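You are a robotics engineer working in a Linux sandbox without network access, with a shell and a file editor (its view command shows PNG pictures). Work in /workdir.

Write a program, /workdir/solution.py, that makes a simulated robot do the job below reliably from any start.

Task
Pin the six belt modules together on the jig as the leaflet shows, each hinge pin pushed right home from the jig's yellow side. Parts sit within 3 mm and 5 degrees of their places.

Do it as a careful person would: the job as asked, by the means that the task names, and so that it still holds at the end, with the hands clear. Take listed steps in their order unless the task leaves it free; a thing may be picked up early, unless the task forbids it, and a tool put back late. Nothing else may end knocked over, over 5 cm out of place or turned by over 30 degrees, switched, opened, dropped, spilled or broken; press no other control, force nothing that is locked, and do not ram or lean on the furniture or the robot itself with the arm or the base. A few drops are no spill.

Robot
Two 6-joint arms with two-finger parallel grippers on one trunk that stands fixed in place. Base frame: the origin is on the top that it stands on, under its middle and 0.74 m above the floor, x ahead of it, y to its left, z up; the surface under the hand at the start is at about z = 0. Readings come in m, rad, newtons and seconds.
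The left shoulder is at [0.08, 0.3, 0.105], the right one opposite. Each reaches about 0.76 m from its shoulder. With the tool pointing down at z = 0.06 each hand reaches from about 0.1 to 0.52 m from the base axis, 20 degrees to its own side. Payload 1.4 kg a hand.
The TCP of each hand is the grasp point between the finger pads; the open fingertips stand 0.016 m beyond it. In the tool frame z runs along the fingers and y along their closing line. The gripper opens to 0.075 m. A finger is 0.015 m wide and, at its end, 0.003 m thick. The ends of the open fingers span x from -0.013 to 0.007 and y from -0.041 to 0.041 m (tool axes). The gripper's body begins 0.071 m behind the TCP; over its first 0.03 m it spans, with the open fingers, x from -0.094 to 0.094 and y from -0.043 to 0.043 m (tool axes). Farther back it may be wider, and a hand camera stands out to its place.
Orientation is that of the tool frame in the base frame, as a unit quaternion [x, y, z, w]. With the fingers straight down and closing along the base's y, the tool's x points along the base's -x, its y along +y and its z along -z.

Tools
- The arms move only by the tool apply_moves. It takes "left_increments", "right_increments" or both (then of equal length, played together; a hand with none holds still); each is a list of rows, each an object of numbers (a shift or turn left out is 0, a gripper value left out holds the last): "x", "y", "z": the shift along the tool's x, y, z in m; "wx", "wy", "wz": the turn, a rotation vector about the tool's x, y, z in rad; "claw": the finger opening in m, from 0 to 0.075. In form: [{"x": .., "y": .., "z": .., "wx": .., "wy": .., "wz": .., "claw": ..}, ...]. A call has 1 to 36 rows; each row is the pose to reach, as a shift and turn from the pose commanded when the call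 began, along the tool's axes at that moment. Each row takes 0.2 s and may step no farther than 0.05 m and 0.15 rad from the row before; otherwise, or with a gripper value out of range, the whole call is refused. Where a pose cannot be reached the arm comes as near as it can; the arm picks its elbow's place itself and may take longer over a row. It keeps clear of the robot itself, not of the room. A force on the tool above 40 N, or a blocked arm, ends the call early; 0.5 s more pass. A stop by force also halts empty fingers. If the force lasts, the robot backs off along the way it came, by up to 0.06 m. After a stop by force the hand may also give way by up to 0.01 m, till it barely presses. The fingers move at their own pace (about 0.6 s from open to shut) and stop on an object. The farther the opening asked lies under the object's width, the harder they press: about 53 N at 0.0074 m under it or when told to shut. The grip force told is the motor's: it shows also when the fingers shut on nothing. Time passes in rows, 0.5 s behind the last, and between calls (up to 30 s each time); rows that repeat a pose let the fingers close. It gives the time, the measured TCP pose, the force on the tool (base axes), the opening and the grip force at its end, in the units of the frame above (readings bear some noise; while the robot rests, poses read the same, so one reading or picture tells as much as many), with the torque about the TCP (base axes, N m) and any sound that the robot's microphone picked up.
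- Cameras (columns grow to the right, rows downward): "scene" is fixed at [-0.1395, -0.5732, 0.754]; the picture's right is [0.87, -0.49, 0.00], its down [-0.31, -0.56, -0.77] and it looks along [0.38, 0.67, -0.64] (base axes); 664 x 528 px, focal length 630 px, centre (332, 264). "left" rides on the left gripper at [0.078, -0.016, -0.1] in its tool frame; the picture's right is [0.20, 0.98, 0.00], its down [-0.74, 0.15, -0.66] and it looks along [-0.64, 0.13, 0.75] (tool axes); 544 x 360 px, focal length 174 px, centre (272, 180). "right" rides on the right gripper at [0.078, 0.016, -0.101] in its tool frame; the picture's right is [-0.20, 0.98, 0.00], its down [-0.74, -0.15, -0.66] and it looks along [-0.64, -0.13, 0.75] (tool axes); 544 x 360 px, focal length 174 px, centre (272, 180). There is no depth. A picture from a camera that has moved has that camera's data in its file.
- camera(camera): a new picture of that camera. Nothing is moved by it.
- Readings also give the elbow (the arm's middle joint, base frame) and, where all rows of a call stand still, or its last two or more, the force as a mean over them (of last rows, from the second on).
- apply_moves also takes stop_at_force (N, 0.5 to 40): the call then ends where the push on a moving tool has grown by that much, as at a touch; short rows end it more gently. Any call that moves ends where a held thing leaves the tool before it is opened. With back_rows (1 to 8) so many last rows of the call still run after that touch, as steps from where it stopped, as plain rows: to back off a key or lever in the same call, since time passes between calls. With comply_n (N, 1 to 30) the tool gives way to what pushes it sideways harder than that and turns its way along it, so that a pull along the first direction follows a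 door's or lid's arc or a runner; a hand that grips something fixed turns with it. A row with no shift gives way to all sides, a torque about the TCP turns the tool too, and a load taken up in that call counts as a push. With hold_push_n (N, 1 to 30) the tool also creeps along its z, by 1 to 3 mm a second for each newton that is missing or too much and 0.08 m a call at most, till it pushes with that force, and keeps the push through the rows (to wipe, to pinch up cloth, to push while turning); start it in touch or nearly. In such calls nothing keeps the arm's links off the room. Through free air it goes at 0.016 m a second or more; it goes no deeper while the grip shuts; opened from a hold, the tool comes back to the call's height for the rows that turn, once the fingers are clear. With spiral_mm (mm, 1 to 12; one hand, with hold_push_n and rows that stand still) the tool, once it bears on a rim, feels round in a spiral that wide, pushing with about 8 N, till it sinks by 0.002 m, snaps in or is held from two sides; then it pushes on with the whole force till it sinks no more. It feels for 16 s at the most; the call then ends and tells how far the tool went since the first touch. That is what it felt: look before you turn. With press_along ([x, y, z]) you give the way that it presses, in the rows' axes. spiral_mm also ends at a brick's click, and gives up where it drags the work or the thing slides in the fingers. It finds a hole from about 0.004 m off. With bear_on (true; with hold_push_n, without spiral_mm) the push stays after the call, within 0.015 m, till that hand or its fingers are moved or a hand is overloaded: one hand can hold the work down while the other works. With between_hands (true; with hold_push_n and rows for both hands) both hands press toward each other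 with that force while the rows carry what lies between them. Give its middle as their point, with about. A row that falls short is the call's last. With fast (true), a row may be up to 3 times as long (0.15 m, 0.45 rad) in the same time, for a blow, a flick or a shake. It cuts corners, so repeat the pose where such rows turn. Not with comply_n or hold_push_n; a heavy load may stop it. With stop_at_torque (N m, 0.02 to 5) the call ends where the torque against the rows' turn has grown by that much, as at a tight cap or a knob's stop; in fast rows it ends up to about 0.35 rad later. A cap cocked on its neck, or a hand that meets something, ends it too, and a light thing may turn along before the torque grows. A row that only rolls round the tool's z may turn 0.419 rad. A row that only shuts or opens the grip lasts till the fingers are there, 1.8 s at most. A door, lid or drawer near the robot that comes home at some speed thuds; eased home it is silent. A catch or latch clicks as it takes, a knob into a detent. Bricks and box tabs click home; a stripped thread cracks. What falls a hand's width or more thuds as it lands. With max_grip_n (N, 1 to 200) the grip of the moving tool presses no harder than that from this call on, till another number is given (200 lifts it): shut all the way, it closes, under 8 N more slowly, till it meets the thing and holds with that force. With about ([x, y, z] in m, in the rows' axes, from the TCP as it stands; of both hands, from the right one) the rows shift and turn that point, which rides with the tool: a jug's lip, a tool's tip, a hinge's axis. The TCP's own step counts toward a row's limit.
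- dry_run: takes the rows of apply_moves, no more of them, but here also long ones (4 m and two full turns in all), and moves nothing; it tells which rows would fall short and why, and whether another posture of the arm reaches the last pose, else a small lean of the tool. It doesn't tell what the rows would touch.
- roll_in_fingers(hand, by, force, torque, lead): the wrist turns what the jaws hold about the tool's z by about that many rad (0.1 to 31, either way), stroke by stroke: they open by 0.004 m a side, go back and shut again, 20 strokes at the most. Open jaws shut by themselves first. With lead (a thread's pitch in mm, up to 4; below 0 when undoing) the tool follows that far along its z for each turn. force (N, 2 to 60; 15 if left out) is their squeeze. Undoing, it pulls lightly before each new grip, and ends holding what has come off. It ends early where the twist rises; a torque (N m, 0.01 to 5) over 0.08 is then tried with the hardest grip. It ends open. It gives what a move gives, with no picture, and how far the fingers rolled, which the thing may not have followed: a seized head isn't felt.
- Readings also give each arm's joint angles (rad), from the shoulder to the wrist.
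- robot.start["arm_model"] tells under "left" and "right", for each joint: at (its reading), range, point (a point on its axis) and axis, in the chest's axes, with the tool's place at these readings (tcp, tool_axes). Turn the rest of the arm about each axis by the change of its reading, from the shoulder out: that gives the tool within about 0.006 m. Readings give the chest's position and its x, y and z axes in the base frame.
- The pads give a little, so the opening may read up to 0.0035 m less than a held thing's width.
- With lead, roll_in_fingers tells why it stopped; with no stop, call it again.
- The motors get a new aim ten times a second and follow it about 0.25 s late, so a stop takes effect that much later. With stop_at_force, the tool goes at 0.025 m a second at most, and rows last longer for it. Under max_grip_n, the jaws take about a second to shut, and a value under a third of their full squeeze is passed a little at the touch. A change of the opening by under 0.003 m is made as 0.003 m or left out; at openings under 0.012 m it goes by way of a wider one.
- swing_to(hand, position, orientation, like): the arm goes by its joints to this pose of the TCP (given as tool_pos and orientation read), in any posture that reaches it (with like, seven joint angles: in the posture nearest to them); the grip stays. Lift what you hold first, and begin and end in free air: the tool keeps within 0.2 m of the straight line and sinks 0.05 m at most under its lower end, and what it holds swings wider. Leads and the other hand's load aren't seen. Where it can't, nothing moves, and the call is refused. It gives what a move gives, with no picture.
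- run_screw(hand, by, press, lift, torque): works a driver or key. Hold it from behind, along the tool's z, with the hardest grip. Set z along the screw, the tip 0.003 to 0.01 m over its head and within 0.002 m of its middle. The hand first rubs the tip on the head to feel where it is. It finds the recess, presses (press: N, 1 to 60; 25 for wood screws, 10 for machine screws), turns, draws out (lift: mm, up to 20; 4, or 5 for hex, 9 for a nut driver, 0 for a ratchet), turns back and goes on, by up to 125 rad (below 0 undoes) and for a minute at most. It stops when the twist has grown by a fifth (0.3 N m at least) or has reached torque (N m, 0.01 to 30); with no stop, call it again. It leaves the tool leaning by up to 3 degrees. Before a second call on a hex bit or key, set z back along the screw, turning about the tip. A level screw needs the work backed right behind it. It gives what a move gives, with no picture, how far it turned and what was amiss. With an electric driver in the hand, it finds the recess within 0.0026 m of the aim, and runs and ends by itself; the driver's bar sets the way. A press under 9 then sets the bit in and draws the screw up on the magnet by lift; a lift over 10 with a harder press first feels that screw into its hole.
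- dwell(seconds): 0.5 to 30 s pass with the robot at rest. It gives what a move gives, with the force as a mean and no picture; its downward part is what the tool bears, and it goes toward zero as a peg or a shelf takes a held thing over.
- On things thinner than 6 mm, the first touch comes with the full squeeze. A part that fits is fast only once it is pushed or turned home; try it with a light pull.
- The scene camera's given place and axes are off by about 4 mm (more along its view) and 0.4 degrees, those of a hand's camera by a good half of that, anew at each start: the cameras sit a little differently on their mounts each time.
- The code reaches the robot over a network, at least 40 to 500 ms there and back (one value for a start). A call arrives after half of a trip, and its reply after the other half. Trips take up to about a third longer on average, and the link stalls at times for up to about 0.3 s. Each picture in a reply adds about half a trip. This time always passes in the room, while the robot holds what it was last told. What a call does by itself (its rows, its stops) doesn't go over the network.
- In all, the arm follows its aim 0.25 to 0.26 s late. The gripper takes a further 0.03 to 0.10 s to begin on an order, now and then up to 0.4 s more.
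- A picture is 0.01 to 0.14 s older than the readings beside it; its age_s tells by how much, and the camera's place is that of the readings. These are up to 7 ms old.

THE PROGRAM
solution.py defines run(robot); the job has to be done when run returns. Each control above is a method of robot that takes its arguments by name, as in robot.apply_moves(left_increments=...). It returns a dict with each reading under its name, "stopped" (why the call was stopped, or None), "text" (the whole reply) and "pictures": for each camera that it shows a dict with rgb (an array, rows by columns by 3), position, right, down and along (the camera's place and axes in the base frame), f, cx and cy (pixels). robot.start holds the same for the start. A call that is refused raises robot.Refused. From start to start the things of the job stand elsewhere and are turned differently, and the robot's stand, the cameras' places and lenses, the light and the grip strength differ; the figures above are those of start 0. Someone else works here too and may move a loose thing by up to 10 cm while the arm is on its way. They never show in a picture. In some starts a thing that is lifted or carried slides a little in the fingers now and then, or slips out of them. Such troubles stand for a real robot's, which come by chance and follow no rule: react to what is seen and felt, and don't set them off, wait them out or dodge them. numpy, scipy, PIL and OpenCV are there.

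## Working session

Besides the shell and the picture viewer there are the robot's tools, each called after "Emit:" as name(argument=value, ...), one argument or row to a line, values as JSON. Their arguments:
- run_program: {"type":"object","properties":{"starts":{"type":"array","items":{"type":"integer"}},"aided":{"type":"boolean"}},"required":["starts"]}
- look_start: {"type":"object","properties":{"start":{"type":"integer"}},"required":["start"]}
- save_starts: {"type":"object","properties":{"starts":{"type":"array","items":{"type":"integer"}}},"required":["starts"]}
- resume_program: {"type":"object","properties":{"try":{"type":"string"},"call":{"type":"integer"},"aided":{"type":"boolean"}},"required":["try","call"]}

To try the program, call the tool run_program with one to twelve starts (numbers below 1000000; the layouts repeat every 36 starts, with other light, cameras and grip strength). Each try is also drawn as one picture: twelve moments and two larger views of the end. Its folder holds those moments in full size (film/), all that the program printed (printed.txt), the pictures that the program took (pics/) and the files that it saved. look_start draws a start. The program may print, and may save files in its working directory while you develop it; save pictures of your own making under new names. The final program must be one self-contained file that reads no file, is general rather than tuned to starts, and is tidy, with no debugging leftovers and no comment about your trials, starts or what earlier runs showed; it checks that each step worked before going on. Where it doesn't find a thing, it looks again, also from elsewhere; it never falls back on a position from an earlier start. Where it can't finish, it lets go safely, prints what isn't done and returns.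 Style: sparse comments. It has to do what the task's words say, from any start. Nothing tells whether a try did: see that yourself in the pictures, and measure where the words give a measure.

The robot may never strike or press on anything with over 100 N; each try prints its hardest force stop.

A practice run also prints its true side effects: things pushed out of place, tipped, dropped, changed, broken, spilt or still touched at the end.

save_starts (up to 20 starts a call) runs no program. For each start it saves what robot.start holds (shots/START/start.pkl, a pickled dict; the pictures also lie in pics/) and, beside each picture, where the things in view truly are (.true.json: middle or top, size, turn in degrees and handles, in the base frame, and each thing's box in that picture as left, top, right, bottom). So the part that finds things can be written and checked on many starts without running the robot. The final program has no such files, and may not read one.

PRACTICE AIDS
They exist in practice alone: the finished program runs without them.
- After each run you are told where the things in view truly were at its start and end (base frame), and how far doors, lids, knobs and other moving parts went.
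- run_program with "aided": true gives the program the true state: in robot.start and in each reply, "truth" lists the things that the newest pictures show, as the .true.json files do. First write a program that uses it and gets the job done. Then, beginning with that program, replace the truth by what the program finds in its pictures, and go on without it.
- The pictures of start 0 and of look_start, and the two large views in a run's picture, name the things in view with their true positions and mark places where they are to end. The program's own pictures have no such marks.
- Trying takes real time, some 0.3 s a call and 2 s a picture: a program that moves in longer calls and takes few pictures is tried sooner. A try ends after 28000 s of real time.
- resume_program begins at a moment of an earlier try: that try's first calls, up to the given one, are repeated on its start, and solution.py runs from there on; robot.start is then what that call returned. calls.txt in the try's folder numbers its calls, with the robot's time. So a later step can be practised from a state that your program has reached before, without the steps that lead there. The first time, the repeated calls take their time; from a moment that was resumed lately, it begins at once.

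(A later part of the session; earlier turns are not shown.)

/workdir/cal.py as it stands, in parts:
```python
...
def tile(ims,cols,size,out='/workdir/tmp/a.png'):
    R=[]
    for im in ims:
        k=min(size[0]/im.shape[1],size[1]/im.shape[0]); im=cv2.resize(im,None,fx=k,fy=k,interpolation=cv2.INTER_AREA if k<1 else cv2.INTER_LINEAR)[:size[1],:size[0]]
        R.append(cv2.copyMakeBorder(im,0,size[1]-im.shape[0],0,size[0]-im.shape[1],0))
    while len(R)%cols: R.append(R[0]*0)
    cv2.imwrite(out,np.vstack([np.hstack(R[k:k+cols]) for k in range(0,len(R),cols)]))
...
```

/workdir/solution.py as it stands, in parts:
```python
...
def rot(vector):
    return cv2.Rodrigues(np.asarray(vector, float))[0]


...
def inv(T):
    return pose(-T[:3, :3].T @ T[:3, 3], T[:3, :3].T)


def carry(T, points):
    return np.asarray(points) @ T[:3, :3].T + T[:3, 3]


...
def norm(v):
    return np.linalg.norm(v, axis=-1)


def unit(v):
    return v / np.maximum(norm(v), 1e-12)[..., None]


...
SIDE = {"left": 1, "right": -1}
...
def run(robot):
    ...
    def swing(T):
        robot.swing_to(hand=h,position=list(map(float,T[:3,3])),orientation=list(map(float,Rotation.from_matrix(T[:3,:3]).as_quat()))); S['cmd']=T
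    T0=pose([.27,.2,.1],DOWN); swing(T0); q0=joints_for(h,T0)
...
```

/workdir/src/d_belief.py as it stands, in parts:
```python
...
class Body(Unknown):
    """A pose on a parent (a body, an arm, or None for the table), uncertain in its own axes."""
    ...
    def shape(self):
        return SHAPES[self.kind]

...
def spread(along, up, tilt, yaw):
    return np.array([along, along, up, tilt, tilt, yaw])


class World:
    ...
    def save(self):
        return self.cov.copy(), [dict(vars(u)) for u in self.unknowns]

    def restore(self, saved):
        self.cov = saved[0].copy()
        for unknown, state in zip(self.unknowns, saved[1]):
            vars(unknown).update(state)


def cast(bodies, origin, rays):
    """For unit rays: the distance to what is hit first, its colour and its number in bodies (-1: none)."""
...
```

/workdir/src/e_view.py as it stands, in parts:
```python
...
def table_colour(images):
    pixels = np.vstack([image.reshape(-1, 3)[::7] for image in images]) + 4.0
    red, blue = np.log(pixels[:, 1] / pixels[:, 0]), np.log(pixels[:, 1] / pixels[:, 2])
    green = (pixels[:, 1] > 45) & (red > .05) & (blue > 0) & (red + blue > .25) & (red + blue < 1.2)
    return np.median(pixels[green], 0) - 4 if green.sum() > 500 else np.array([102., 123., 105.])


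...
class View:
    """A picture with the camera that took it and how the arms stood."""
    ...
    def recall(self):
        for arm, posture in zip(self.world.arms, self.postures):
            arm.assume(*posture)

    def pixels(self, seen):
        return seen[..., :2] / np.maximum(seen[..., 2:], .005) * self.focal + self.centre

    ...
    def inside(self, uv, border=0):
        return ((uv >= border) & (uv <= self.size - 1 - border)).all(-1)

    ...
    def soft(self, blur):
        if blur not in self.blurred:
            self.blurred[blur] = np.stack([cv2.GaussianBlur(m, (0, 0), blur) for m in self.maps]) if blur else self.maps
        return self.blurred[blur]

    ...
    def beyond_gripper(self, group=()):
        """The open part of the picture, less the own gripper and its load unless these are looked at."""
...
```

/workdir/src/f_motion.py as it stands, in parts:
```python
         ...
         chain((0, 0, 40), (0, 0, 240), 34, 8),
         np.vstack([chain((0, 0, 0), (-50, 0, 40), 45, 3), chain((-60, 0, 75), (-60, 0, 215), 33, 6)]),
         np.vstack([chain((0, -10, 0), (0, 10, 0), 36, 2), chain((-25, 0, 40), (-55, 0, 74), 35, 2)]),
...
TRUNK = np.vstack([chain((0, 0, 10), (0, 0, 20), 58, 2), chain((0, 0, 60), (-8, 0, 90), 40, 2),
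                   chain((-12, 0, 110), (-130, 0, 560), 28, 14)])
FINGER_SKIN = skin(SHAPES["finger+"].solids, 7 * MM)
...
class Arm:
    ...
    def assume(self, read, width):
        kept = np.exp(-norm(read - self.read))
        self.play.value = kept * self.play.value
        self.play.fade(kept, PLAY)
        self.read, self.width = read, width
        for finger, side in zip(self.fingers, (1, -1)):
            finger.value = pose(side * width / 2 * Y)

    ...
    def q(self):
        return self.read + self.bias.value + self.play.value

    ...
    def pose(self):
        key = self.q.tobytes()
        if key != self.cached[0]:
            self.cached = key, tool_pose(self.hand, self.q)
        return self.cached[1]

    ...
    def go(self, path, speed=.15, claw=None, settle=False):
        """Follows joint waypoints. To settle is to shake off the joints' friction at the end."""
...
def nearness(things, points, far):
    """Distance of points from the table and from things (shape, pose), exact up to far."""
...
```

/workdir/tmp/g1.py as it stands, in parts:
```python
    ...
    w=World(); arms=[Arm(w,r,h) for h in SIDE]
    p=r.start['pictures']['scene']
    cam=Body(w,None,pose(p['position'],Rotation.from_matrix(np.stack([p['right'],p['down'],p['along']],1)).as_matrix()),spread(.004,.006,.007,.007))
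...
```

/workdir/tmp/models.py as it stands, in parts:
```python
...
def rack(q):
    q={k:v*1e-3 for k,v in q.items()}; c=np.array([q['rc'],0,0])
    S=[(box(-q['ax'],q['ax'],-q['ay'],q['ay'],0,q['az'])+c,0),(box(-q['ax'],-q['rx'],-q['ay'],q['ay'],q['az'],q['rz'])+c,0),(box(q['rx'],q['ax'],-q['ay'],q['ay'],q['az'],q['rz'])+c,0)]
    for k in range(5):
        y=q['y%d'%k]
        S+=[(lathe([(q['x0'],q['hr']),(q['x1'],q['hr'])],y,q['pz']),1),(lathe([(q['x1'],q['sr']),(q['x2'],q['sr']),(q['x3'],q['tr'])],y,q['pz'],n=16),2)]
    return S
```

View /workdir/tmp/a.png

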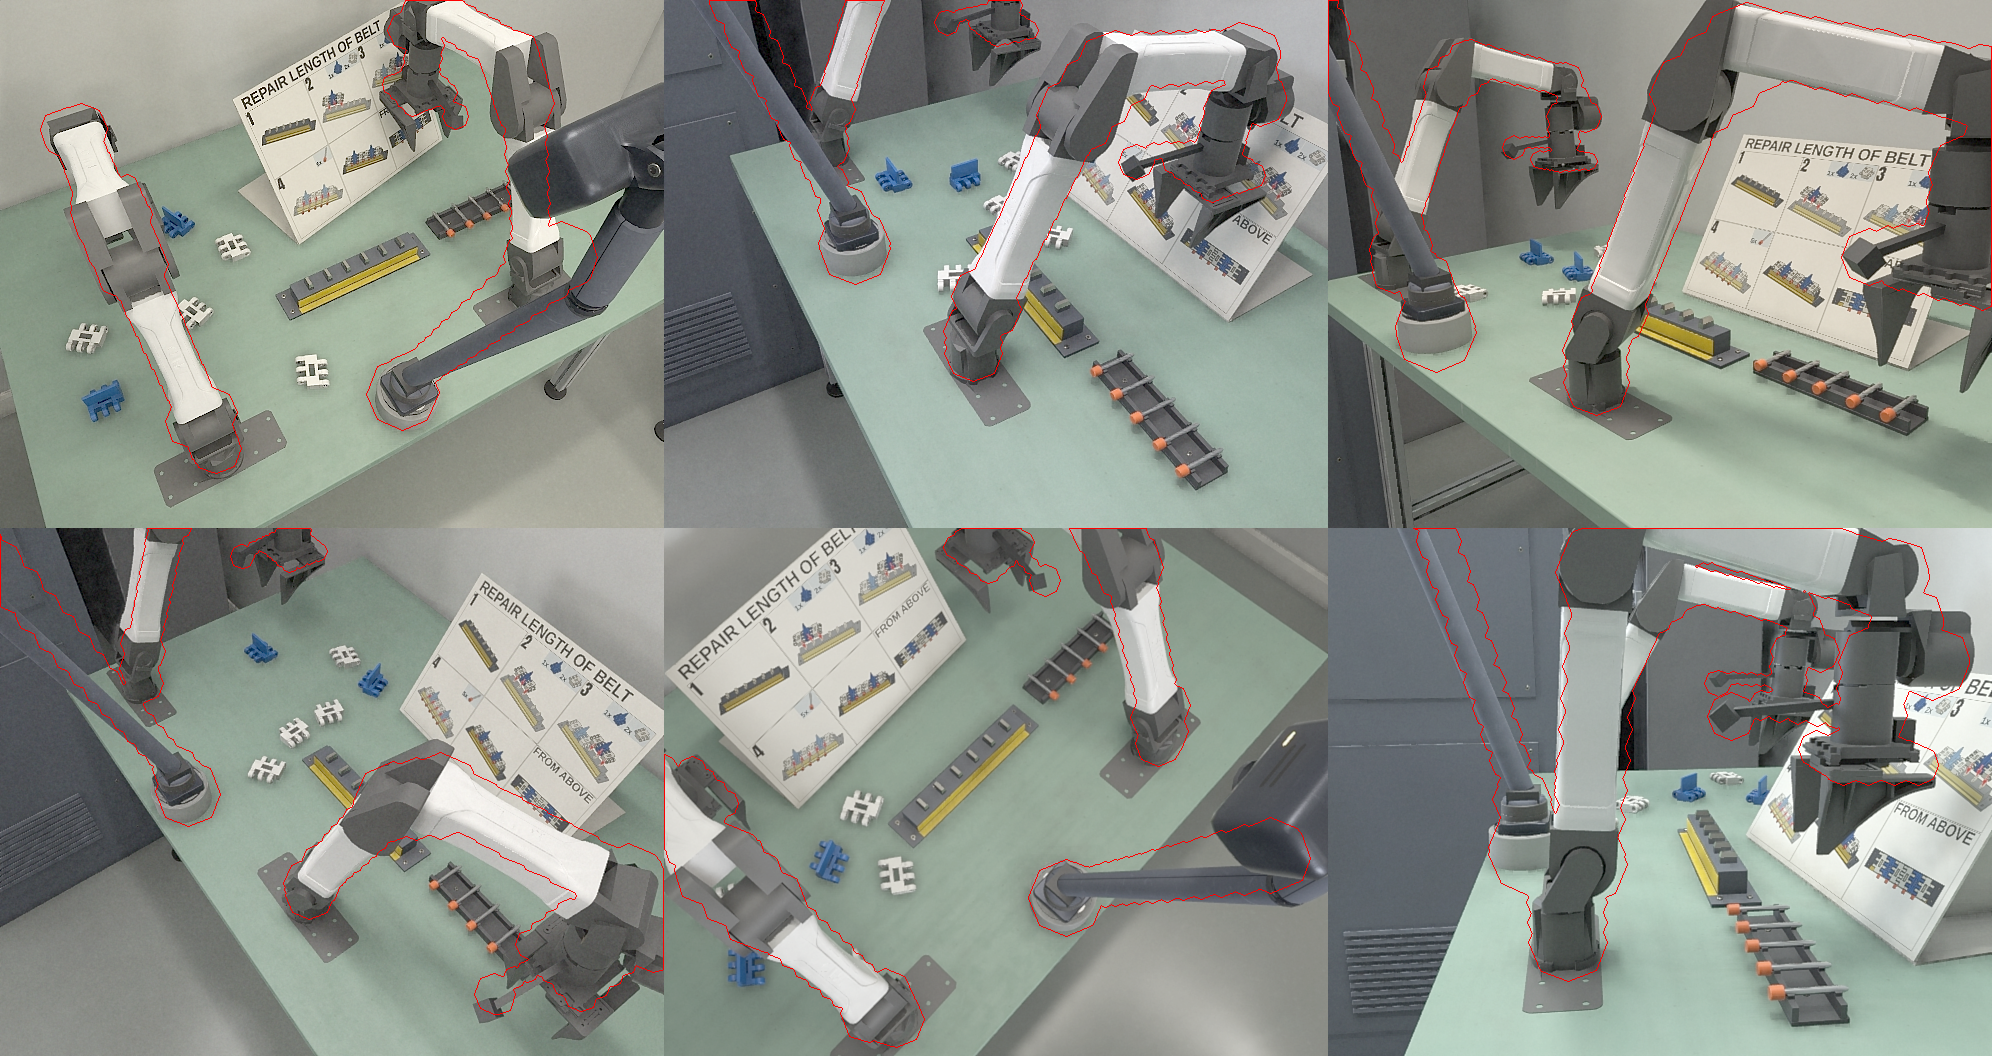

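```bash
cd /workdir; sed -i 's/chain((-12, 0, 110), (-130, 0, 560), 28, 14)/chain((-14, 0, 110), (-155, 0, 560), 28, 14)/; s/chain((0, 0, 0), (-50, 0, 40), 45, 3)/chain((0, 0, 0), (-50, 0, 40), 50, 3)/' src/f_motion.py
cat > src/g_scene.py <<'EOF'


# ---------------------------------------------------------------- finding things

def level(x, y, z, yaw=0.0):
    return pose([x, y, z], rot(yaw * Z))


def lookout(heading):
    return np.array([heading, -.35, 1.87, 1.42, np.pi / 2, 0])


LYING = spread(20 * MM, .1 * MM, .001, .15)
CRADLED = np.array([1.2 * MM, .7 * MM, .3 * MM, 0, .004, .012])
PARKED = lookout(-.8)


class Scene(World):
    def __init__(self, robot):
        super().__init__()
        self.robot, self.samples = robot, {}
        for hand in SIDE:
            Arm(self, robot, hand)
        shot = robot.start["pictures"]["scene"]
        axes = Rotation.from_matrix(np.stack([shot["right"], shot["down"], shot["along"]], 1)).as_matrix()
        self.camera = Body(self, None, pose(shot["position"], axes), spread(4 * MM, 6 * MM, .006, .006))
        self.jig, self.rack, self.leaflet = map(self.missing, ("jig", "rack", "leaflet"))
        self.modules = [self.missing(colour) for colour in BELT]
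        self.pins = [self.missing(ORANGE) for _ in HINGES]

    def missing(self, kind):
        body = Body(self, kind, pose(), np.zeros(6))
        body.present = False
        return body

    def view(self, arm=None):
        name = arm.hand if arm else "scene"
        picture = self.robot.camera(camera=name)["pictures"][name]
        samples = self.samples.setdefault(name, [])
        samples += [picture["rgb"]][:len(samples) < 4]
        return View(self, arm.camera if arm else self.camera, picture, table_colour(samples))

    def now(self):
        for arm in self.arms:
            arm.assume(*arm.latest)

    def family(self, body):
        return [body] + [b for b in self.bodies if b.parent is body]

    def fit(self, view, body, least=.5, tries=250):
        """Updates the belief from a picture if the body shows in it about where expected."""
        saved = self.save()
        score = Fit(view, self.family(body)).run(tries)
        if score < least:
            self.restore(saved)
        return score >= least

    def best(self, body, guesses, sigma, least=.5, tries=250):
        """Fits the body from several guesses (view, pose) and keeps the best outcome."""
        saved, winner = self.save(), None
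        for view, T in guesses:
            view.recall()
            body.put(T, sigma)
            fit = Fit(view, self.family(body))
            score = fit.run(tries)
            if score > least:
                least, winner = score, (view, self.save())
            self.restore(saved)
        if winner:
            winner[0].recall()
            self.restore(winner[1])
        return winner and winner[0]

    def confirm(self, body, views, first):
        for view in sorted(views, key=lambda view: -self.shown(view, body)):
            if view is not first and self.shown(view, body) > .4:
                self.fit(view, body, tries=800)

    def shown(self, view, body):
        """The share of a body that a picture should show."""
        view.recall()
        seen = carry(inv(view.camera.pose) @ body.pose, body.shape.points[::10])
        uv = view.pixels(seen)
        return np.mean((seen[:, 2] > .02) & view.inside(uv) & view.at(view.beyond_gripper([body]), uv))

    def blobs(self, views, colour, height, least):
        for view in views:
            view.recall()
            for place, area in view.blobs(colour, height, least):
                if not (self.leaflet.present and self.behind_leaflet(view, place)):
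                    yield view, place, area

    def behind_leaflet(self, view, place):
        sight = place - view.camera.place
        return cast([self.leaflet], view.camera.place, unit(sight)[None])[0][0] < norm(sight)

    def find_jig(self, views):
        blobs = sorted(self.blobs(views, YELLOW, 12 * MM, 1200 * MM ** 2), key=lambda blob: norm(blob[1] - blob[0].camera.place))
        guesses = [(view, level(place[0] + 22 * MM, place[1], 0)) for view, place, _ in blobs[:6]]
        first = self.best(self.jig, guesses, [15 * MM, 40 * MM, 0, 0, 0, .05], .6, 1500)
        if first:
            self.confirm(self.jig, views, first)

    def find_rack(self, views):
        for pin, cradle in zip(self.pins, CRADLES):
            pin.put(pose(cradle), CRADLED, self.rack)
        guesses = []
        for view in views:
            heads = np.array([place for _, place, _ in self.blobs([view], ORANGE, CRADLES[0, 2], 60 * MM ** 2)])
            if len(heads) >= len(CRADLES):
                row = min((heads[np.argsort(norm(heads - head))[:len(CRADLES)]] for head in heads), key=lambda row: norm(row.std(0)))
                guesses.append((view, level(row[:, 0].mean() - HEAD_MIDDLE - CRADLES[0, 0], row[:, 1].mean(), 0)))
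        first = self.best(self.rack, guesses, [8 * MM, 8 * MM, 0, 0, 0, .05], .5, 800)
        if first:
            self.confirm(self.rack, views, first)
        for pin in self.pins:
            pin.present = self.rack.present

    def find_leaflet(self, views):
        """By its foot: paper above, table in front and beyond the ends."""
        along = np.linspace(-.2, .2, 21)
        paper = [(.41 * z, y, z) for y in along for z in (.006, .014)]
        table = [(x, y, 0) for y in along for x in (-.007, -.02)]
        ends = [[(x, side * y, 0) for y in (.22, .235) for x in (-.005, .003)] for side in (1, -1)]
        sides = [[(.41 * z, side * y, z) for y in (.19, .203) for z in (.01, .03)] for side in (1, -1)]
        parts = [(paper, WHITE, 3), (table, TABLE, 3)] + [(p, TABLE, 1) for p in ends] + [(p, WHITE, 1) for p in sides]
        centre, size = np.array([.42, self.jig.place[1], 0]), np.array([.2, .35, .6])
        for blur, cells in ((3, (41, 29, 17)), (1, (11, 21, 11))):
            grid = centre + size * np.stack(np.meshgrid(*(np.linspace(-1, 1, n) for n in cells)), -1).reshape(-1, 3)
            poses = np.tile(pose(), (len(grid), 1, 1))
            poses[:, :2, 3], poses[:, :3, :3] = grid[:, :2], Rotation.from_rotvec(grid[:, 2:] * Z).as_matrix()
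            sums = np.zeros((len(parts), 2, len(grid)))
            for view in views:
                view.recall()
                free, eye = view.beyond_gripper(), inv(view.camera.pose)
                for total, (points, colour, _) in zip(sums, parts):
                    seen = carry(np.float32(eye @ poses), np.float32(points))
                    uv = view.pixels(seen)
                    weight = (seen[..., 2] > .05) * view.inside(uv) * view.at(free, uv) / np.maximum(norm(seen), .3) ** 2
                    total += (weight * view.at(view.soft(blur), uv, colour)).mean(1), weight.mean(1)
            score = np.average(np.log((sums[:, 0] + .4) / (sums[:, 1] + 1)), 0, [part[2] for part in parts])
            centre, size = grid[score.argmax()], 2.5 * size / np.array(cells) * [1, 2, 1]
        self.leaflet_score = np.exp(score.max())
        if np.exp(score.max()) > .6:
            self.leaflet.put(level(*centre[:2], 0, centre[2]), np.zeros(6))

    def spare(self, place, but=None):
        """Whether no known thing lies at a place."""
        things = [b for b in self.bodies if b is not but and not isinstance(b.parent, Arm)]
        return nearness([(b.shape, b.pose) for b in things], np.array([[*place[:2], 12 * MM]]), .02)[0] > 8 * MM

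    def find_module(self, module, views, near=None):
        """Looks for a module of this colour that isn't accounted for, the nearest first."""
        module.present = False
        blobs = [blob for blob in self.blobs(views, module.kind, 14 * MM, 450 * MM ** 2) if blob[2] < 9000 * MM ** 2]
        blobs.sort(key=lambda blob: norm(blob[1] - (blob[0].camera.place if near is None else near)) / blob[0].focal)
        for view, place, _ in blobs:
            if self.spare(place) and (near is None or norm(place - near) < .15):
                guesses = [(view, level(*place[:2], MODULE_HALF_HEIGHT, yaw)) for yaw in np.arange(6) * np.pi / 6]
                if self.best(module, guesses, LYING * [.4, .4, 1, 1, 1, 1], .55) and self.spare(module.place, module):
                    return True
                module.present = False
        return False

    def survey(self, views):
        for body, find in ((self.jig, self.find_jig), (self.rack, self.find_rack), (self.leaflet, self.find_leaflet)):
            if self.jig.present != (body is self.jig) and not body.present:
                find(views)
        for module in self.modules:
            if not module.present:
                self.find_module(module, views)
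        self.now()

    def look_around(self):
        views = []
        for arm in self.arms:
            arm.go([arm.q - [0, .15, 0, 0, 0, 0], lookout(arm.q[0])])
        for arm in self.arms:
            for heading in (1.1, .4, -.3, -1.):
                arm.go([lookout(heading)], .25)
                views.append(self.view(arm))
                Fit(views[-1], arm.fingers).run()
        views.append(self.view())
        self.survey(views)
EOF
cat > src/y_dev.py <<'EOF'


# ---- development only
import pickle, time as _time
np.set_printoptions(precision=1, suppress=True, linewidth=220)
class Recorder:
    def __init__(s, robot):
        s.robot, s.log, s.Refused = robot, [], robot.Refused
        s.start = robot.start; s.truth = robot.start.get('truth'); s.keep('start', {}, robot.start)
    def keep(s, name, k, r):
        r = dict(r)
        if r.get('truth'): s.truth = r['truth']
        if 'pictures' in r: r['pictures'] = {c: {**p, 'rgb': cv2.imencode('.png', p['rgb'])[1]} for c, p in r['pictures'].items()}
        s.log.append((name, k, r))
    def __getattr__(s, name):
        def call(**k):
            r = getattr(s.robot, name)(**k); s.keep(name, k, r); return r
        return call
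    def dump(s): pickle.dump(s.log, open('log.pkl', 'wb'))
EOF
cat > src/z_run.py <<'EOF'

def run(robot):
    robot = Recorder(robot)
    scene = Scene(robot)
    Scene.survey = lambda *a: None
    try: scene.look_around()
    finally: robot.dump()
EOF
cat > build.sh <<'EOF'
#!/bin/sh
cd /workdir; cat src/[a-x]_*.py src/y_dev.py src/z_run.py > solution.py; python -c "import ast;ast.parse(open('solution.py').read())"
EOF
chmod +x build.sh; ./build.sh
```

```text
(no output)
```

Emit:
run_program(
  starts=[108,109,111,114,117,119,122,127,133,136,137,141],
  aided=true,
)

```text
start 108: the program ran to its end; ended at 34 s after 19 calls; force stops 0; side effects: none; picture: runs/008_start108/film.png
truly, at the start (base frame, m): belt module middle [0.175, 0.423, 0.008], turned -173.0 degrees; flight module middle [0.296, 0.485, 0.022], turned -102.0 degrees; belt module middle [0.293, 0.366, 0.008], turned -65.0 degrees; belt module middle [0.129, 0.554, 0.008], turned 1.0 degrees; flight module middle [0.034, 0.626, 0.022], turned 70.0 degrees; belt module middle [0.327, 0.648, 0.008], turned 112.0 degrees; hinge pin middle [0.217, -0.003, 0.021], turned -90.0 degrees; hinge pin middle [0.217, -0.048, 0.021], turned -90.0 degrees; hinge pin middle [0.217, -0.089, 0.021], turned -90.0 degrees; hinge pin middle [0.217, -0.134, 0.021], turned -90.0 degrees; hinge pin middle [0.217, -0.175, 0.021], turned -90.0 degrees; leaflet middle [0.462, 0.191, 0.133], turned -84.0 degrees
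truly, at the end (base frame, m): belt module middle [0.175, 0.423, 0.008], turned -173.0 degrees; flight module middle [0.296, 0.485, 0.022], turned -102.0 degrees; belt module middle [0.293, 0.366, 0.008], turned -65.0 degrees; belt module middle [0.129, 0.554, 0.008], turned 1.0 degrees; flight module middle [0.034, 0.626, 0.022], turned 70.0 degrees; belt module middle [0.327, 0.648, 0.008], turned 112.0 degrees; hinge pin middle [0.217, -0.134, 0.021], turned -90.0 degrees; hinge pin middle [0.217, -0.175, 0.021], turned -90.0 degrees; leaflet middle [0.462, 0.191, 0.133], turned -84.0 degrees

start 109: the program ran to its end; ended at 36 s after 19 calls; force stops 0; side effects: none; picture: runs/008_start109/film.png
truly, at the start (base frame, m): belt module middle [0.116, 0.112, 0.008], turned -112.0 degrees; flight module middle [0.525, 0.203, 0.022], turned 113.0 degrees; belt module middle [0.419, 0.126, 0.008], turned -92.0 degrees; belt module middle [0.319, 0.247, 0.008], turned -65.0 degrees; flight module middle [0.232, 0.43, 0.022], turned -1.0 degrees; belt module middle [0.359, 0.425, 0.008], turned -37.0 degrees; hinge pin middle [0.267, -0.253, 0.021], turned -90.0 degrees; hinge pin middle [0.267, -0.298, 0.021], turned -90.0 degrees; hinge pin middle [0.267, -0.339, 0.021], turned -90.0 degrees; hinge pin middle [0.267, -0.384, 0.021], turned -90.0 degrees; hinge pin middle [0.267, -0.425, 0.021], turned -90.0 degrees; leaflet middle [0.512, -0.169, 0.133], turned -75.0 degrees
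truly, at the end (base frame, m): belt module middle [0.116, 0.112, 0.008], turned -112.0 degrees; flight module middle [0.525, 0.203, 0.022], turned 113.0 degrees; belt module middle [0.419, 0.126, 0.008], turned -92.0 degrees; belt module middle [0.319, 0.247, 0.008], turned -65.0 degrees; flight module middle [0.232, 0.43, 0.022], turned -1.0 degrees; belt module middle [0.359, 0.425, 0.008], turned -37.0 degrees; hinge pin middle [0.267, -0.253, 0.021], turned -90.0 degrees; hinge pin middle [0.267, -0.298, 0.021], turned -90.0 degrees; hinge pin middle [0.267, -0.339, 0.021], turned -90.0 degrees; hinge pin middle [0.267, -0.384, 0.021], turned -90.0 degrees; hinge pin middle [0.267, -0.425, 0.021], turned -90.0 degrees

start 111: the program ran to its end; ended at 37 s after 19 calls; force stops 0; side effects: none; picture: runs/008_start111/film.png
truly, at the start (base frame, m): flight module middle [0.253, 0.104, 0.022], turned -89.0 degrees; belt module middle [0.304, -0.12, 0.008], turned -137.0 degrees; belt module middle [0.273, -0.01, 0.008], turned -171.0 degrees; flight module middle [0.135, 0.163, 0.022], turned 179.0 degrees; belt module middle [0.368, 0.107, 0.008], turned 17.0 degrees; hinge pin middle [0.217, -0.403, 0.021], turned -90.0 degrees; hinge pin middle [0.217, -0.448, 0.021], turned -90.0 degrees; hinge pin middle [0.217, -0.489, 0.021], turned -90.0 degrees; hinge pin middle [0.217, -0.534, 0.021], turned -90.0 degrees; hinge pin middle [0.217, -0.575, 0.021], turned -90.0 degrees; leaflet middle [0.503, -0.192, 0.133], turned -86.0 degrees
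truly, at the end (base frame, m): flight module middle [0.253, 0.104, 0.022], turned -89.0 degrees; belt module middle [0.273, -0.01, 0.008], turned -171.0 degrees; hinge pin middle [0.217, -0.403, 0.021], turned -90.0 degrees; hinge pin middle [0.217, -0.448, 0.021], turned -90.0 degrees; hinge pin middle [0.217, -0.489, 0.021], turned -90.0 degrees; hinge pin middle [0.217, -0.534, 0.021], turned -90.0 degrees; hinge pin middle [0.217, -0.575, 0.021], turned -90.0 degrees; leaflet middle [0.503, -0.192, 0.133], turned -86.0 degrees

start 114: the program ran to its end; ended at 41 s after 19 calls; force stops 0; side effects: none; picture: runs/008_start114/film.png
truly, at the start (base frame, m): belt module middle [0.227, 0.017, 0.008], turned 54.0 degrees; flight module middle [0.331, 0.104, 0.022], turned 158.0 degrees; belt module middle [0.379, -0.014, 0.008], turned -84.0 degrees; belt module middle [0.12, 0.142, 0.008], turned -174.0 degrees; flight module middle [0.33, 0.248, 0.022], turned 170.0 degrees; belt module middle [0.471, 0.193, 0.008], turned -107.0 degrees; hinge pin middle [0.267, -0.403, 0.021], turned -90.0 degrees; hinge pin middle [0.267, -0.448, 0.021], turned -90.0 degrees; hinge pin middle [0.267, -0.489, 0.021], turned -90.0 degrees; hinge pin middle [0.267, -0.534, 0.021], turned -90.0 degrees; hinge pin middle [0.267, -0.575, 0.021], turned -90.0 degrees; leaflet middle [0.495, -0.312, 0.133], turned -91.0 degrees
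truly, at the end (base frame, m): belt module middle [0.227, 0.017, 0.008], turned 54.0 degrees; flight module middle [0.331, 0.104, 0.022], turned 158.0 degrees; belt module middle [0.379, -0.014, 0.008], turned -84.0 degrees; flight module middle [0.33, 0.248, 0.022], turned 170.0 degrees; belt module middle [0.471, 0.193, 0.008], turned -107.0 degrees; hinge pin middle [0.267, -0.403, 0.021], turned -90.0 degrees; hinge pin middle [0.267, -0.448, 0.021], turned -90.0 degrees; hinge pin middle [0.267, -0.489, 0.021], turned -90.0 degrees; hinge pin middle [0.267, -0.534, 0.021], turned -90.0 degrees; hinge pin middle [0.267, -0.575, 0.021], turned -90.0 degrees; leaflet middle [0.495, -0.312, 0.133], turned -91.0 degrees

start 117: the program ran to its end; ended at 38 s after 19 calls; force stops 0; side effects: none; picture: runs/008_start117/film.png
truly, at the start (base frame, m): belt module middle [0.144, 0.409, 0.008], turned -43.0 degrees; flight module middle [0.294, 0.498, 0.022], turned -90.0 degrees; belt module middle [0.357, 0.336, 0.008], turned 82.0 degrees; belt module middle [0.121, 0.557, 0.008], turned -126.0 degrees; flight module middle [0.185, 0.658, 0.022], turned -136.0 degrees; belt module middle [0.355, 0.592, 0.008], turned -96.0 degrees; hinge pin middle [0.267, 0.047, 0.021], turned -90.0 degrees; hinge pin middle [0.267, 0.002, 0.021], turned -90.0 degrees; hinge pin middle [0.267, -0.039, 0.021], turned -90.0 degrees; hinge pin middle [0.267, -0.084, 0.021], turned -90.0 degrees; hinge pin middle [0.267, -0.125, 0.021], turned -90.0 degrees
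truly, at the end (base frame, m): belt module middle [0.144, 0.409, 0.008], turned -43.0 degrees; flight module middle [0.294, 0.498, 0.022], turned -90.0 degrees; belt module middle [0.357, 0.336, 0.008], turned 82.0 degrees; belt module middle [0.121, 0.557, 0.008], turned -126.0 degrees; flight module middle [0.185, 0.658, 0.022], turned -136.0 degrees; belt module middle [0.355, 0.592, 0.008], turned -96.0 degrees; hinge pin middle [0.267, 0.047, 0.021], turned -90.0 degrees; hinge pin middle [0.267, 0.002, 0.021], turned -90.0 degrees; hinge pin middle [0.267, -0.039, 0.021], turned -90.0 degrees; hinge pin middle [0.267, -0.084, 0.021], turned -90.0 degrees; hinge pin middle [0.267, -0.125, 0.021], turned -90.0 degrees; leaflet middle [0.52, 0.307, 0.133], turned -89.0 degrees

start 119: the program ran to its end; ended at 44 s after 19 calls; force stops 0; side effects: none; picture: runs/008_start119/film.png
truly, at the start (base frame, m): belt module middle [0.033, -0.113, 0.008], turned -111.0 degrees; flight module middle [0.282, 0.097, 0.022], turned 160.0 degrees; belt module middle [0.252, -0.011, 0.008], turned 165.0 degrees; belt module middle [0.144, 0.008, 0.008], turned -81.0 degrees; flight module middle [0.131, 0.203, 0.022], turned -59.0 degrees; belt module middle [0.439, 0.175, 0.008], turned 118.0 degrees; hinge pin middle [0.167, -0.403, 0.021], turned -90.0 degrees; hinge pin middle [0.167, -0.448, 0.021], turned -90.0 degrees; hinge pin middle [0.167, -0.489, 0.021], turned -90.0 degrees; hinge pin middle [0.167, -0.534, 0.021], turned -90.0 degrees; hinge pin middle [0.167, -0.575, 0.021], turned -90.0 degrees
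truly, at the end (base frame, m): belt module middle [0.033, -0.113, 0.008], turned -111.0 degrees; flight module middle [0.282, 0.097, 0.022], turned 160.0 degrees; belt module middle [0.252, -0.011, 0.008], turned 165.0 degrees; belt module middle [0.144, 0.008, 0.008], turned -81.0 degrees; flight module middle [0.131, 0.203, 0.022], turned -59.0 degrees; belt module middle [0.439, 0.175, 0.008], turned 118.0 degrees; hinge pin middle [0.167, -0.403, 0.021], turned -90.0 degrees; hinge pin middle [0.167, -0.448, 0.021], turned -90.0 degrees; hinge pin middle [0.167, -0.489, 0.021], turned -90.0 degrees; hinge pin middle [0.167, -0.534, 0.021], turned -90.0 degrees; hinge pin middle [0.167, -0.575, 0.021], turned -90.0 degrees; leaflet middle [0.436, -0.28, 0.133], turned -93.0 degrees

start 122: the program ran to its end; ended at 38 s after 19 calls; force stops 0; side effects: none; picture: runs/008_start122/film.png
truly, at the start (base frame, m): belt module middle [-0.009, 0.414, 0.008], turned -54.0 degrees; flight module middle [0.329, 0.511, 0.022], turned 165.0 degrees; belt module middle [0.247, 0.398, 0.008], turned -37.0 degrees; belt module middle [0.191, 0.596, 0.008], turned -12.0 degrees; flight module middle [0.049, 0.609, 0.022], turned 58.0 degrees; belt module middle [0.411, 0.631, 0.008], turned -84.0 degrees; hinge pin middle [0.167, 0.047, 0.021], turned -90.0 degrees; hinge pin middle [0.167, 0.002, 0.021], turned -90.0 degrees; hinge pin middle [0.167, -0.039, 0.021], turned -90.0 degrees; hinge pin middle [0.167, -0.084, 0.021], turned -90.0 degrees; hinge pin middle [0.167, -0.125, 0.021], turned -90.0 degrees; leaflet middle [0.447, 0.218, 0.133], turned -83.0 degrees
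truly, at the end (base frame, m): belt module middle [-0.009, 0.414, 0.008], turned -54.0 degrees; flight module middle [0.329, 0.511, 0.022], turned 165.0 degrees; belt module middle [0.247, 0.398, 0.008], turned -37.0 degrees; belt module middle [0.191, 0.596, 0.008], turned -12.0 degrees; flight module middle [0.049, 0.609, 0.022], turned 58.0 degrees; belt module middle [0.411, 0.631, 0.008], turned -84.0 degrees; hinge pin middle [0.167, -0.084, 0.021], turned -90.0 degrees; hinge pin middle [0.167, -0.125, 0.021], turned -90.0 degrees; leaflet middle [0.447, 0.218, 0.133], turned -83.0 degrees

start 127: the program ran to its end; ended at 36 s after 19 calls; force stops 0; side effects: none; picture: runs/008_start127/film.png
truly, at the start (base frame, m): belt module middle [0.216, -0.009, 0.008], turned 138.0 degrees; flight module middle [0.109, -0.021, 0.022], turned 142.0 degrees; belt module middle [0.331, -0.056, 0.008], turned -5.0 degrees; belt module middle [0.048, 0.111, 0.008], turned 170.0 degrees; flight module middle [0.317, 0.085, 0.022], turned 26.0 degrees; belt module middle [0.31, 0.239, 0.008], turned -18.0 degrees; hinge pin middle [0.217, -0.453, 0.021], turned -90.0 degrees; hinge pin middle [0.217, -0.498, 0.021], turned -90.0 degrees; hinge pin middle [0.217, -0.539, 0.021], turned -90.0 degrees; hinge pin middle [0.217, -0.584, 0.021], turned -90.0 degrees; hinge pin middle [0.217, -0.625, 0.021], turned -90.0 degrees; leaflet middle [0.501, -0.299, 0.133], turned -95.0 degrees
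truly, at the end (base frame, m): belt module middle [0.216, -0.009, 0.008], turned 138.0 degrees; flight module middle [0.109, -0.021, 0.022], turned 142.0 degrees; belt module middle [0.048, 0.111, 0.008], turned 170.0 degrees; flight module middle [0.317, 0.085, 0.022], turned 26.0 degrees; belt module middle [0.31, 0.239, 0.008], turned -18.0 degrees; hinge pin middle [0.217, -0.453, 0.021], turned -90.0 degrees; hinge pin middle [0.217, -0.498, 0.021], turned -90.0 degrees; hinge pin middle [0.217, -0.539, 0.021], turned -90.0 degrees; hinge pin middle [0.217, -0.584, 0.021], turned -90.0 degrees; hinge pin middle [0.217, -0.625, 0.021], turned -90.0 degrees; leaflet middle [0.501, -0.299, 0.133], turned -95.0 degrees

start 133: the program ran to its end; ended at 31 s after 19 calls; force stops 0; side effects: none; picture: runs/008_start133/film.png
truly, at the start (base frame, m): belt module middle [0.266, 0.311, 0.008], turned 130.0 degrees; flight module middle [0.382, 0.349, 0.022], turned -33.0 degrees; belt module middle [0.415, 0.242, 0.008], turned -150.0 degrees; belt module middle [0.127, 0.38, 0.008], turned 13.0 degrees; flight module middle [0.226, 0.545, 0.022], turned -148.0 degrees; belt module middle [0.337, 0.465, 0.008], turned -24.0 degrees; hinge pin middle [0.267, -0.153, 0.021], turned -90.0 degrees; hinge pin middle [0.267, -0.198, 0.021], turned -90.0 degrees; hinge pin middle [0.267, -0.239, 0.021], turned -90.0 degrees; hinge pin middle [0.267, -0.284, 0.021], turned -90.0 degrees; hinge pin middle [0.267, -0.325, 0.021], turned -90.0 degrees; leaflet middle [0.436, -0.065, 0.133], turned -95.0 degrees
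truly, at the end (base frame, m): belt module middle [0.266, 0.311, 0.008], turned 130.0 degrees; flight module middle [0.382, 0.349, 0.022], turned -33.0 degrees; belt module middle [0.415, 0.242, 0.008], turned -150.0 degrees; belt module middle [0.127, 0.38, 0.008], turned 13.0 degrees; flight module middle [0.226, 0.545, 0.022], turned -148.0 degrees; belt module middle [0.337, 0.465, 0.008], turned -24.0 degrees; hinge pin middle [0.267, -0.153, 0.021], turned -90.0 degrees; hinge pin middle [0.267, -0.198, 0.021], turned -90.0 degrees; hinge pin middle [0.267, -0.239, 0.021], turned -90.0 degrees; hinge pin middle [0.267, -0.284, 0.021], turned -90.0 degrees; hinge pin middle [0.267, -0.325, 0.021], turned -90.0 degrees

start 136: the program ran to its end; ended at 37 s after 19 calls; force stops 0; side effects: none; picture: runs/008_start136/film.png
truly, at the start (base frame, m): belt module middle [0.061, -0.151, 0.008], turned 49.0 degrees; flight module middle [0.27, 0.047, 0.022], turned -6.0 degrees; belt module middle [0.274, -0.035, 0.008], turned 73.0 degrees; belt module middle [0.099, -0.027, 0.008], turned 48.0 degrees; flight module middle [0.183, 0.163, 0.022], turned 99.0 degrees; belt module middle [0.402, 0.192, 0.008], turned -171.0 degrees; hinge pin middle [0.217, -0.403, 0.021], turned -90.0 degrees; hinge pin middle [0.217, -0.448, 0.021], turned -90.0 degrees; hinge pin middle [0.217, -0.489, 0.021], turned -90.0 degrees; hinge pin middle [0.217, -0.534, 0.021], turned -90.0 degrees; hinge pin middle [0.217, -0.575, 0.021], turned -90.0 degrees; leaflet middle [0.414, -0.31, 0.133], turned -101.0 degrees
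truly, at the end (base frame, m): belt module middle [0.061, -0.151, 0.008], turned 49.0 degrees; flight module middle [0.27, 0.047, 0.022], turned -6.0 degrees; belt module middle [0.274, -0.035, 0.008], turned 73.0 degrees; belt module middle [0.099, -0.027, 0.008], turned 48.0 degrees; flight module middle [0.183, 0.163, 0.022], turned 99.0 degrees; belt module middle [0.402, 0.192, 0.008], turned -171.0 degrees; hinge pin middle [0.217, -0.403, 0.021], turned -90.0 degrees; hinge pin middle [0.217, -0.448, 0.021], turned -90.0 degrees; hinge pin middle [0.217, -0.489, 0.021], turned -90.0 degrees; hinge pin middle [0.217, -0.534, 0.021], turned -90.0 degrees; hinge pin middle [0.217, -0.575, 0.021], turned -90.0 degrees; leaflet middle [0.414, -0.31, 0.133], turned -101.0 degrees

start 137: the program ran to its end; ended at 37 s after 19 calls; force stops 0; side effects: none; picture: runs/008_start137/film.png
truly, at the start (base frame, m): belt module middle [0.131, 0.438, 0.008], turned -115.0 degrees; flight module middle [0.314, 0.608, 0.022], turned -178.0 degrees; belt module middle [0.403, 0.472, 0.008], turned -60.0 degrees; belt module middle [0.254, 0.521, 0.008], turned -126.0 degrees; flight module middle [0.172, 0.681, 0.022], turned -53.0 degrees; belt module middle [0.536, 0.555, 0.008], turned -88.0 degrees; hinge pin middle [0.267, 0.047, 0.021], turned -90.0 degrees; hinge pin middle [0.267, 0.002, 0.021], turned -90.0 degrees; hinge pin middle [0.267, -0.039, 0.021], turned -90.0 degrees; hinge pin middle [0.267, -0.084, 0.021], turned -90.0 degrees; hinge pin middle [0.267, -0.125, 0.021], turned -90.0 degrees
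truly, at the end (base frame, m): belt module middle [0.131, 0.438, 0.008], turned -115.0 degrees; flight module middle [0.314, 0.608, 0.022], turned -178.0 degrees; belt module middle [0.403, 0.472, 0.008], turned -60.0 degrees; belt module middle [0.254, 0.521, 0.008], turned -126.0 degrees; flight module middle [0.172, 0.681, 0.022], turned -53.0 degrees; belt module middle [0.536, 0.555, 0.008], turned -88.0 degrees; hinge pin middle [0.267, 0.047, 0.021], turned -90.0 degrees; hinge pin middle [0.267, 0.002, 0.021], turned -90.0 degrees; hinge pin middle [0.267, -0.039, 0.021], turned -90.0 degrees; hinge pin middle [0.267, -0.084, 0.021], turned -90.0 degrees; hinge pin middle [0.267, -0.125, 0.021], turned -90.0 degrees; leaflet middle [0.452, 0.195, 0.133], turned -80.0 degrees

start 141: the program ran to its end; ended at 33 s after 19 calls; force stops 0; side effects: none; picture: runs/008_start141/film.png
truly, at the start (base frame, m): belt module middle [0.072, 0.107, 0.008], turned -1.0 degrees; flight module middle [0.337, 0.257, 0.022], turned 126.0 degrees; belt module middle [0.386, 0.145, 0.008], turned 57.0 degrees; belt module middle [0.182, 0.3, 0.008], turned -169.0 degrees; belt module middle [0.324, 0.379, 0.008], turned 23.0 degrees; hinge pin middle [0.267, -0.253, 0.021], turned -90.0 degrees; hinge pin middle [0.267, -0.298, 0.021], turned -90.0 degrees; hinge pin middle [0.267, -0.339, 0.021], turned -90.0 degrees; hinge pin middle [0.267, -0.384, 0.021], turned -90.0 degrees; hinge pin middle [0.267, -0.425, 0.021], turned -90.0 degrees; leaflet middle [0.431, -0.128, 0.133], turned -91.0 degrees
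truly, at the end (base frame, m): belt module middle [0.072, 0.107, 0.008], turned -1.0 degrees; flight module middle [0.337, 0.257, 0.022], turned 126.0 degrees; belt module middle [0.386, 0.145, 0.008], turned 57.0 degrees; belt module middle [0.182, 0.3, 0.008], turned -169.0 degrees; flight module middle [0.218, 0.425, 0.022], turned -22.0 degrees; belt module middle [0.324, 0.379, 0.008], turned 23.0 degrees; hinge pin middle [0.267, -0.253, 0.021], turned -90.0 degrees; hinge pin middle [0.267, -0.298, 0.021], turned -90.0 degrees; hinge pin middle [0.267, -0.339, 0.021], turned -90.0 degrees; hinge pin middle [0.267, -0.384, 0.021], turned -90.0 degrees; hinge pin middle [0.267, -0.425, 0.021], turned -90.0 degrees; leaflet middle [0.431, -0.128, 0.133], turned -91.0 degrees
```

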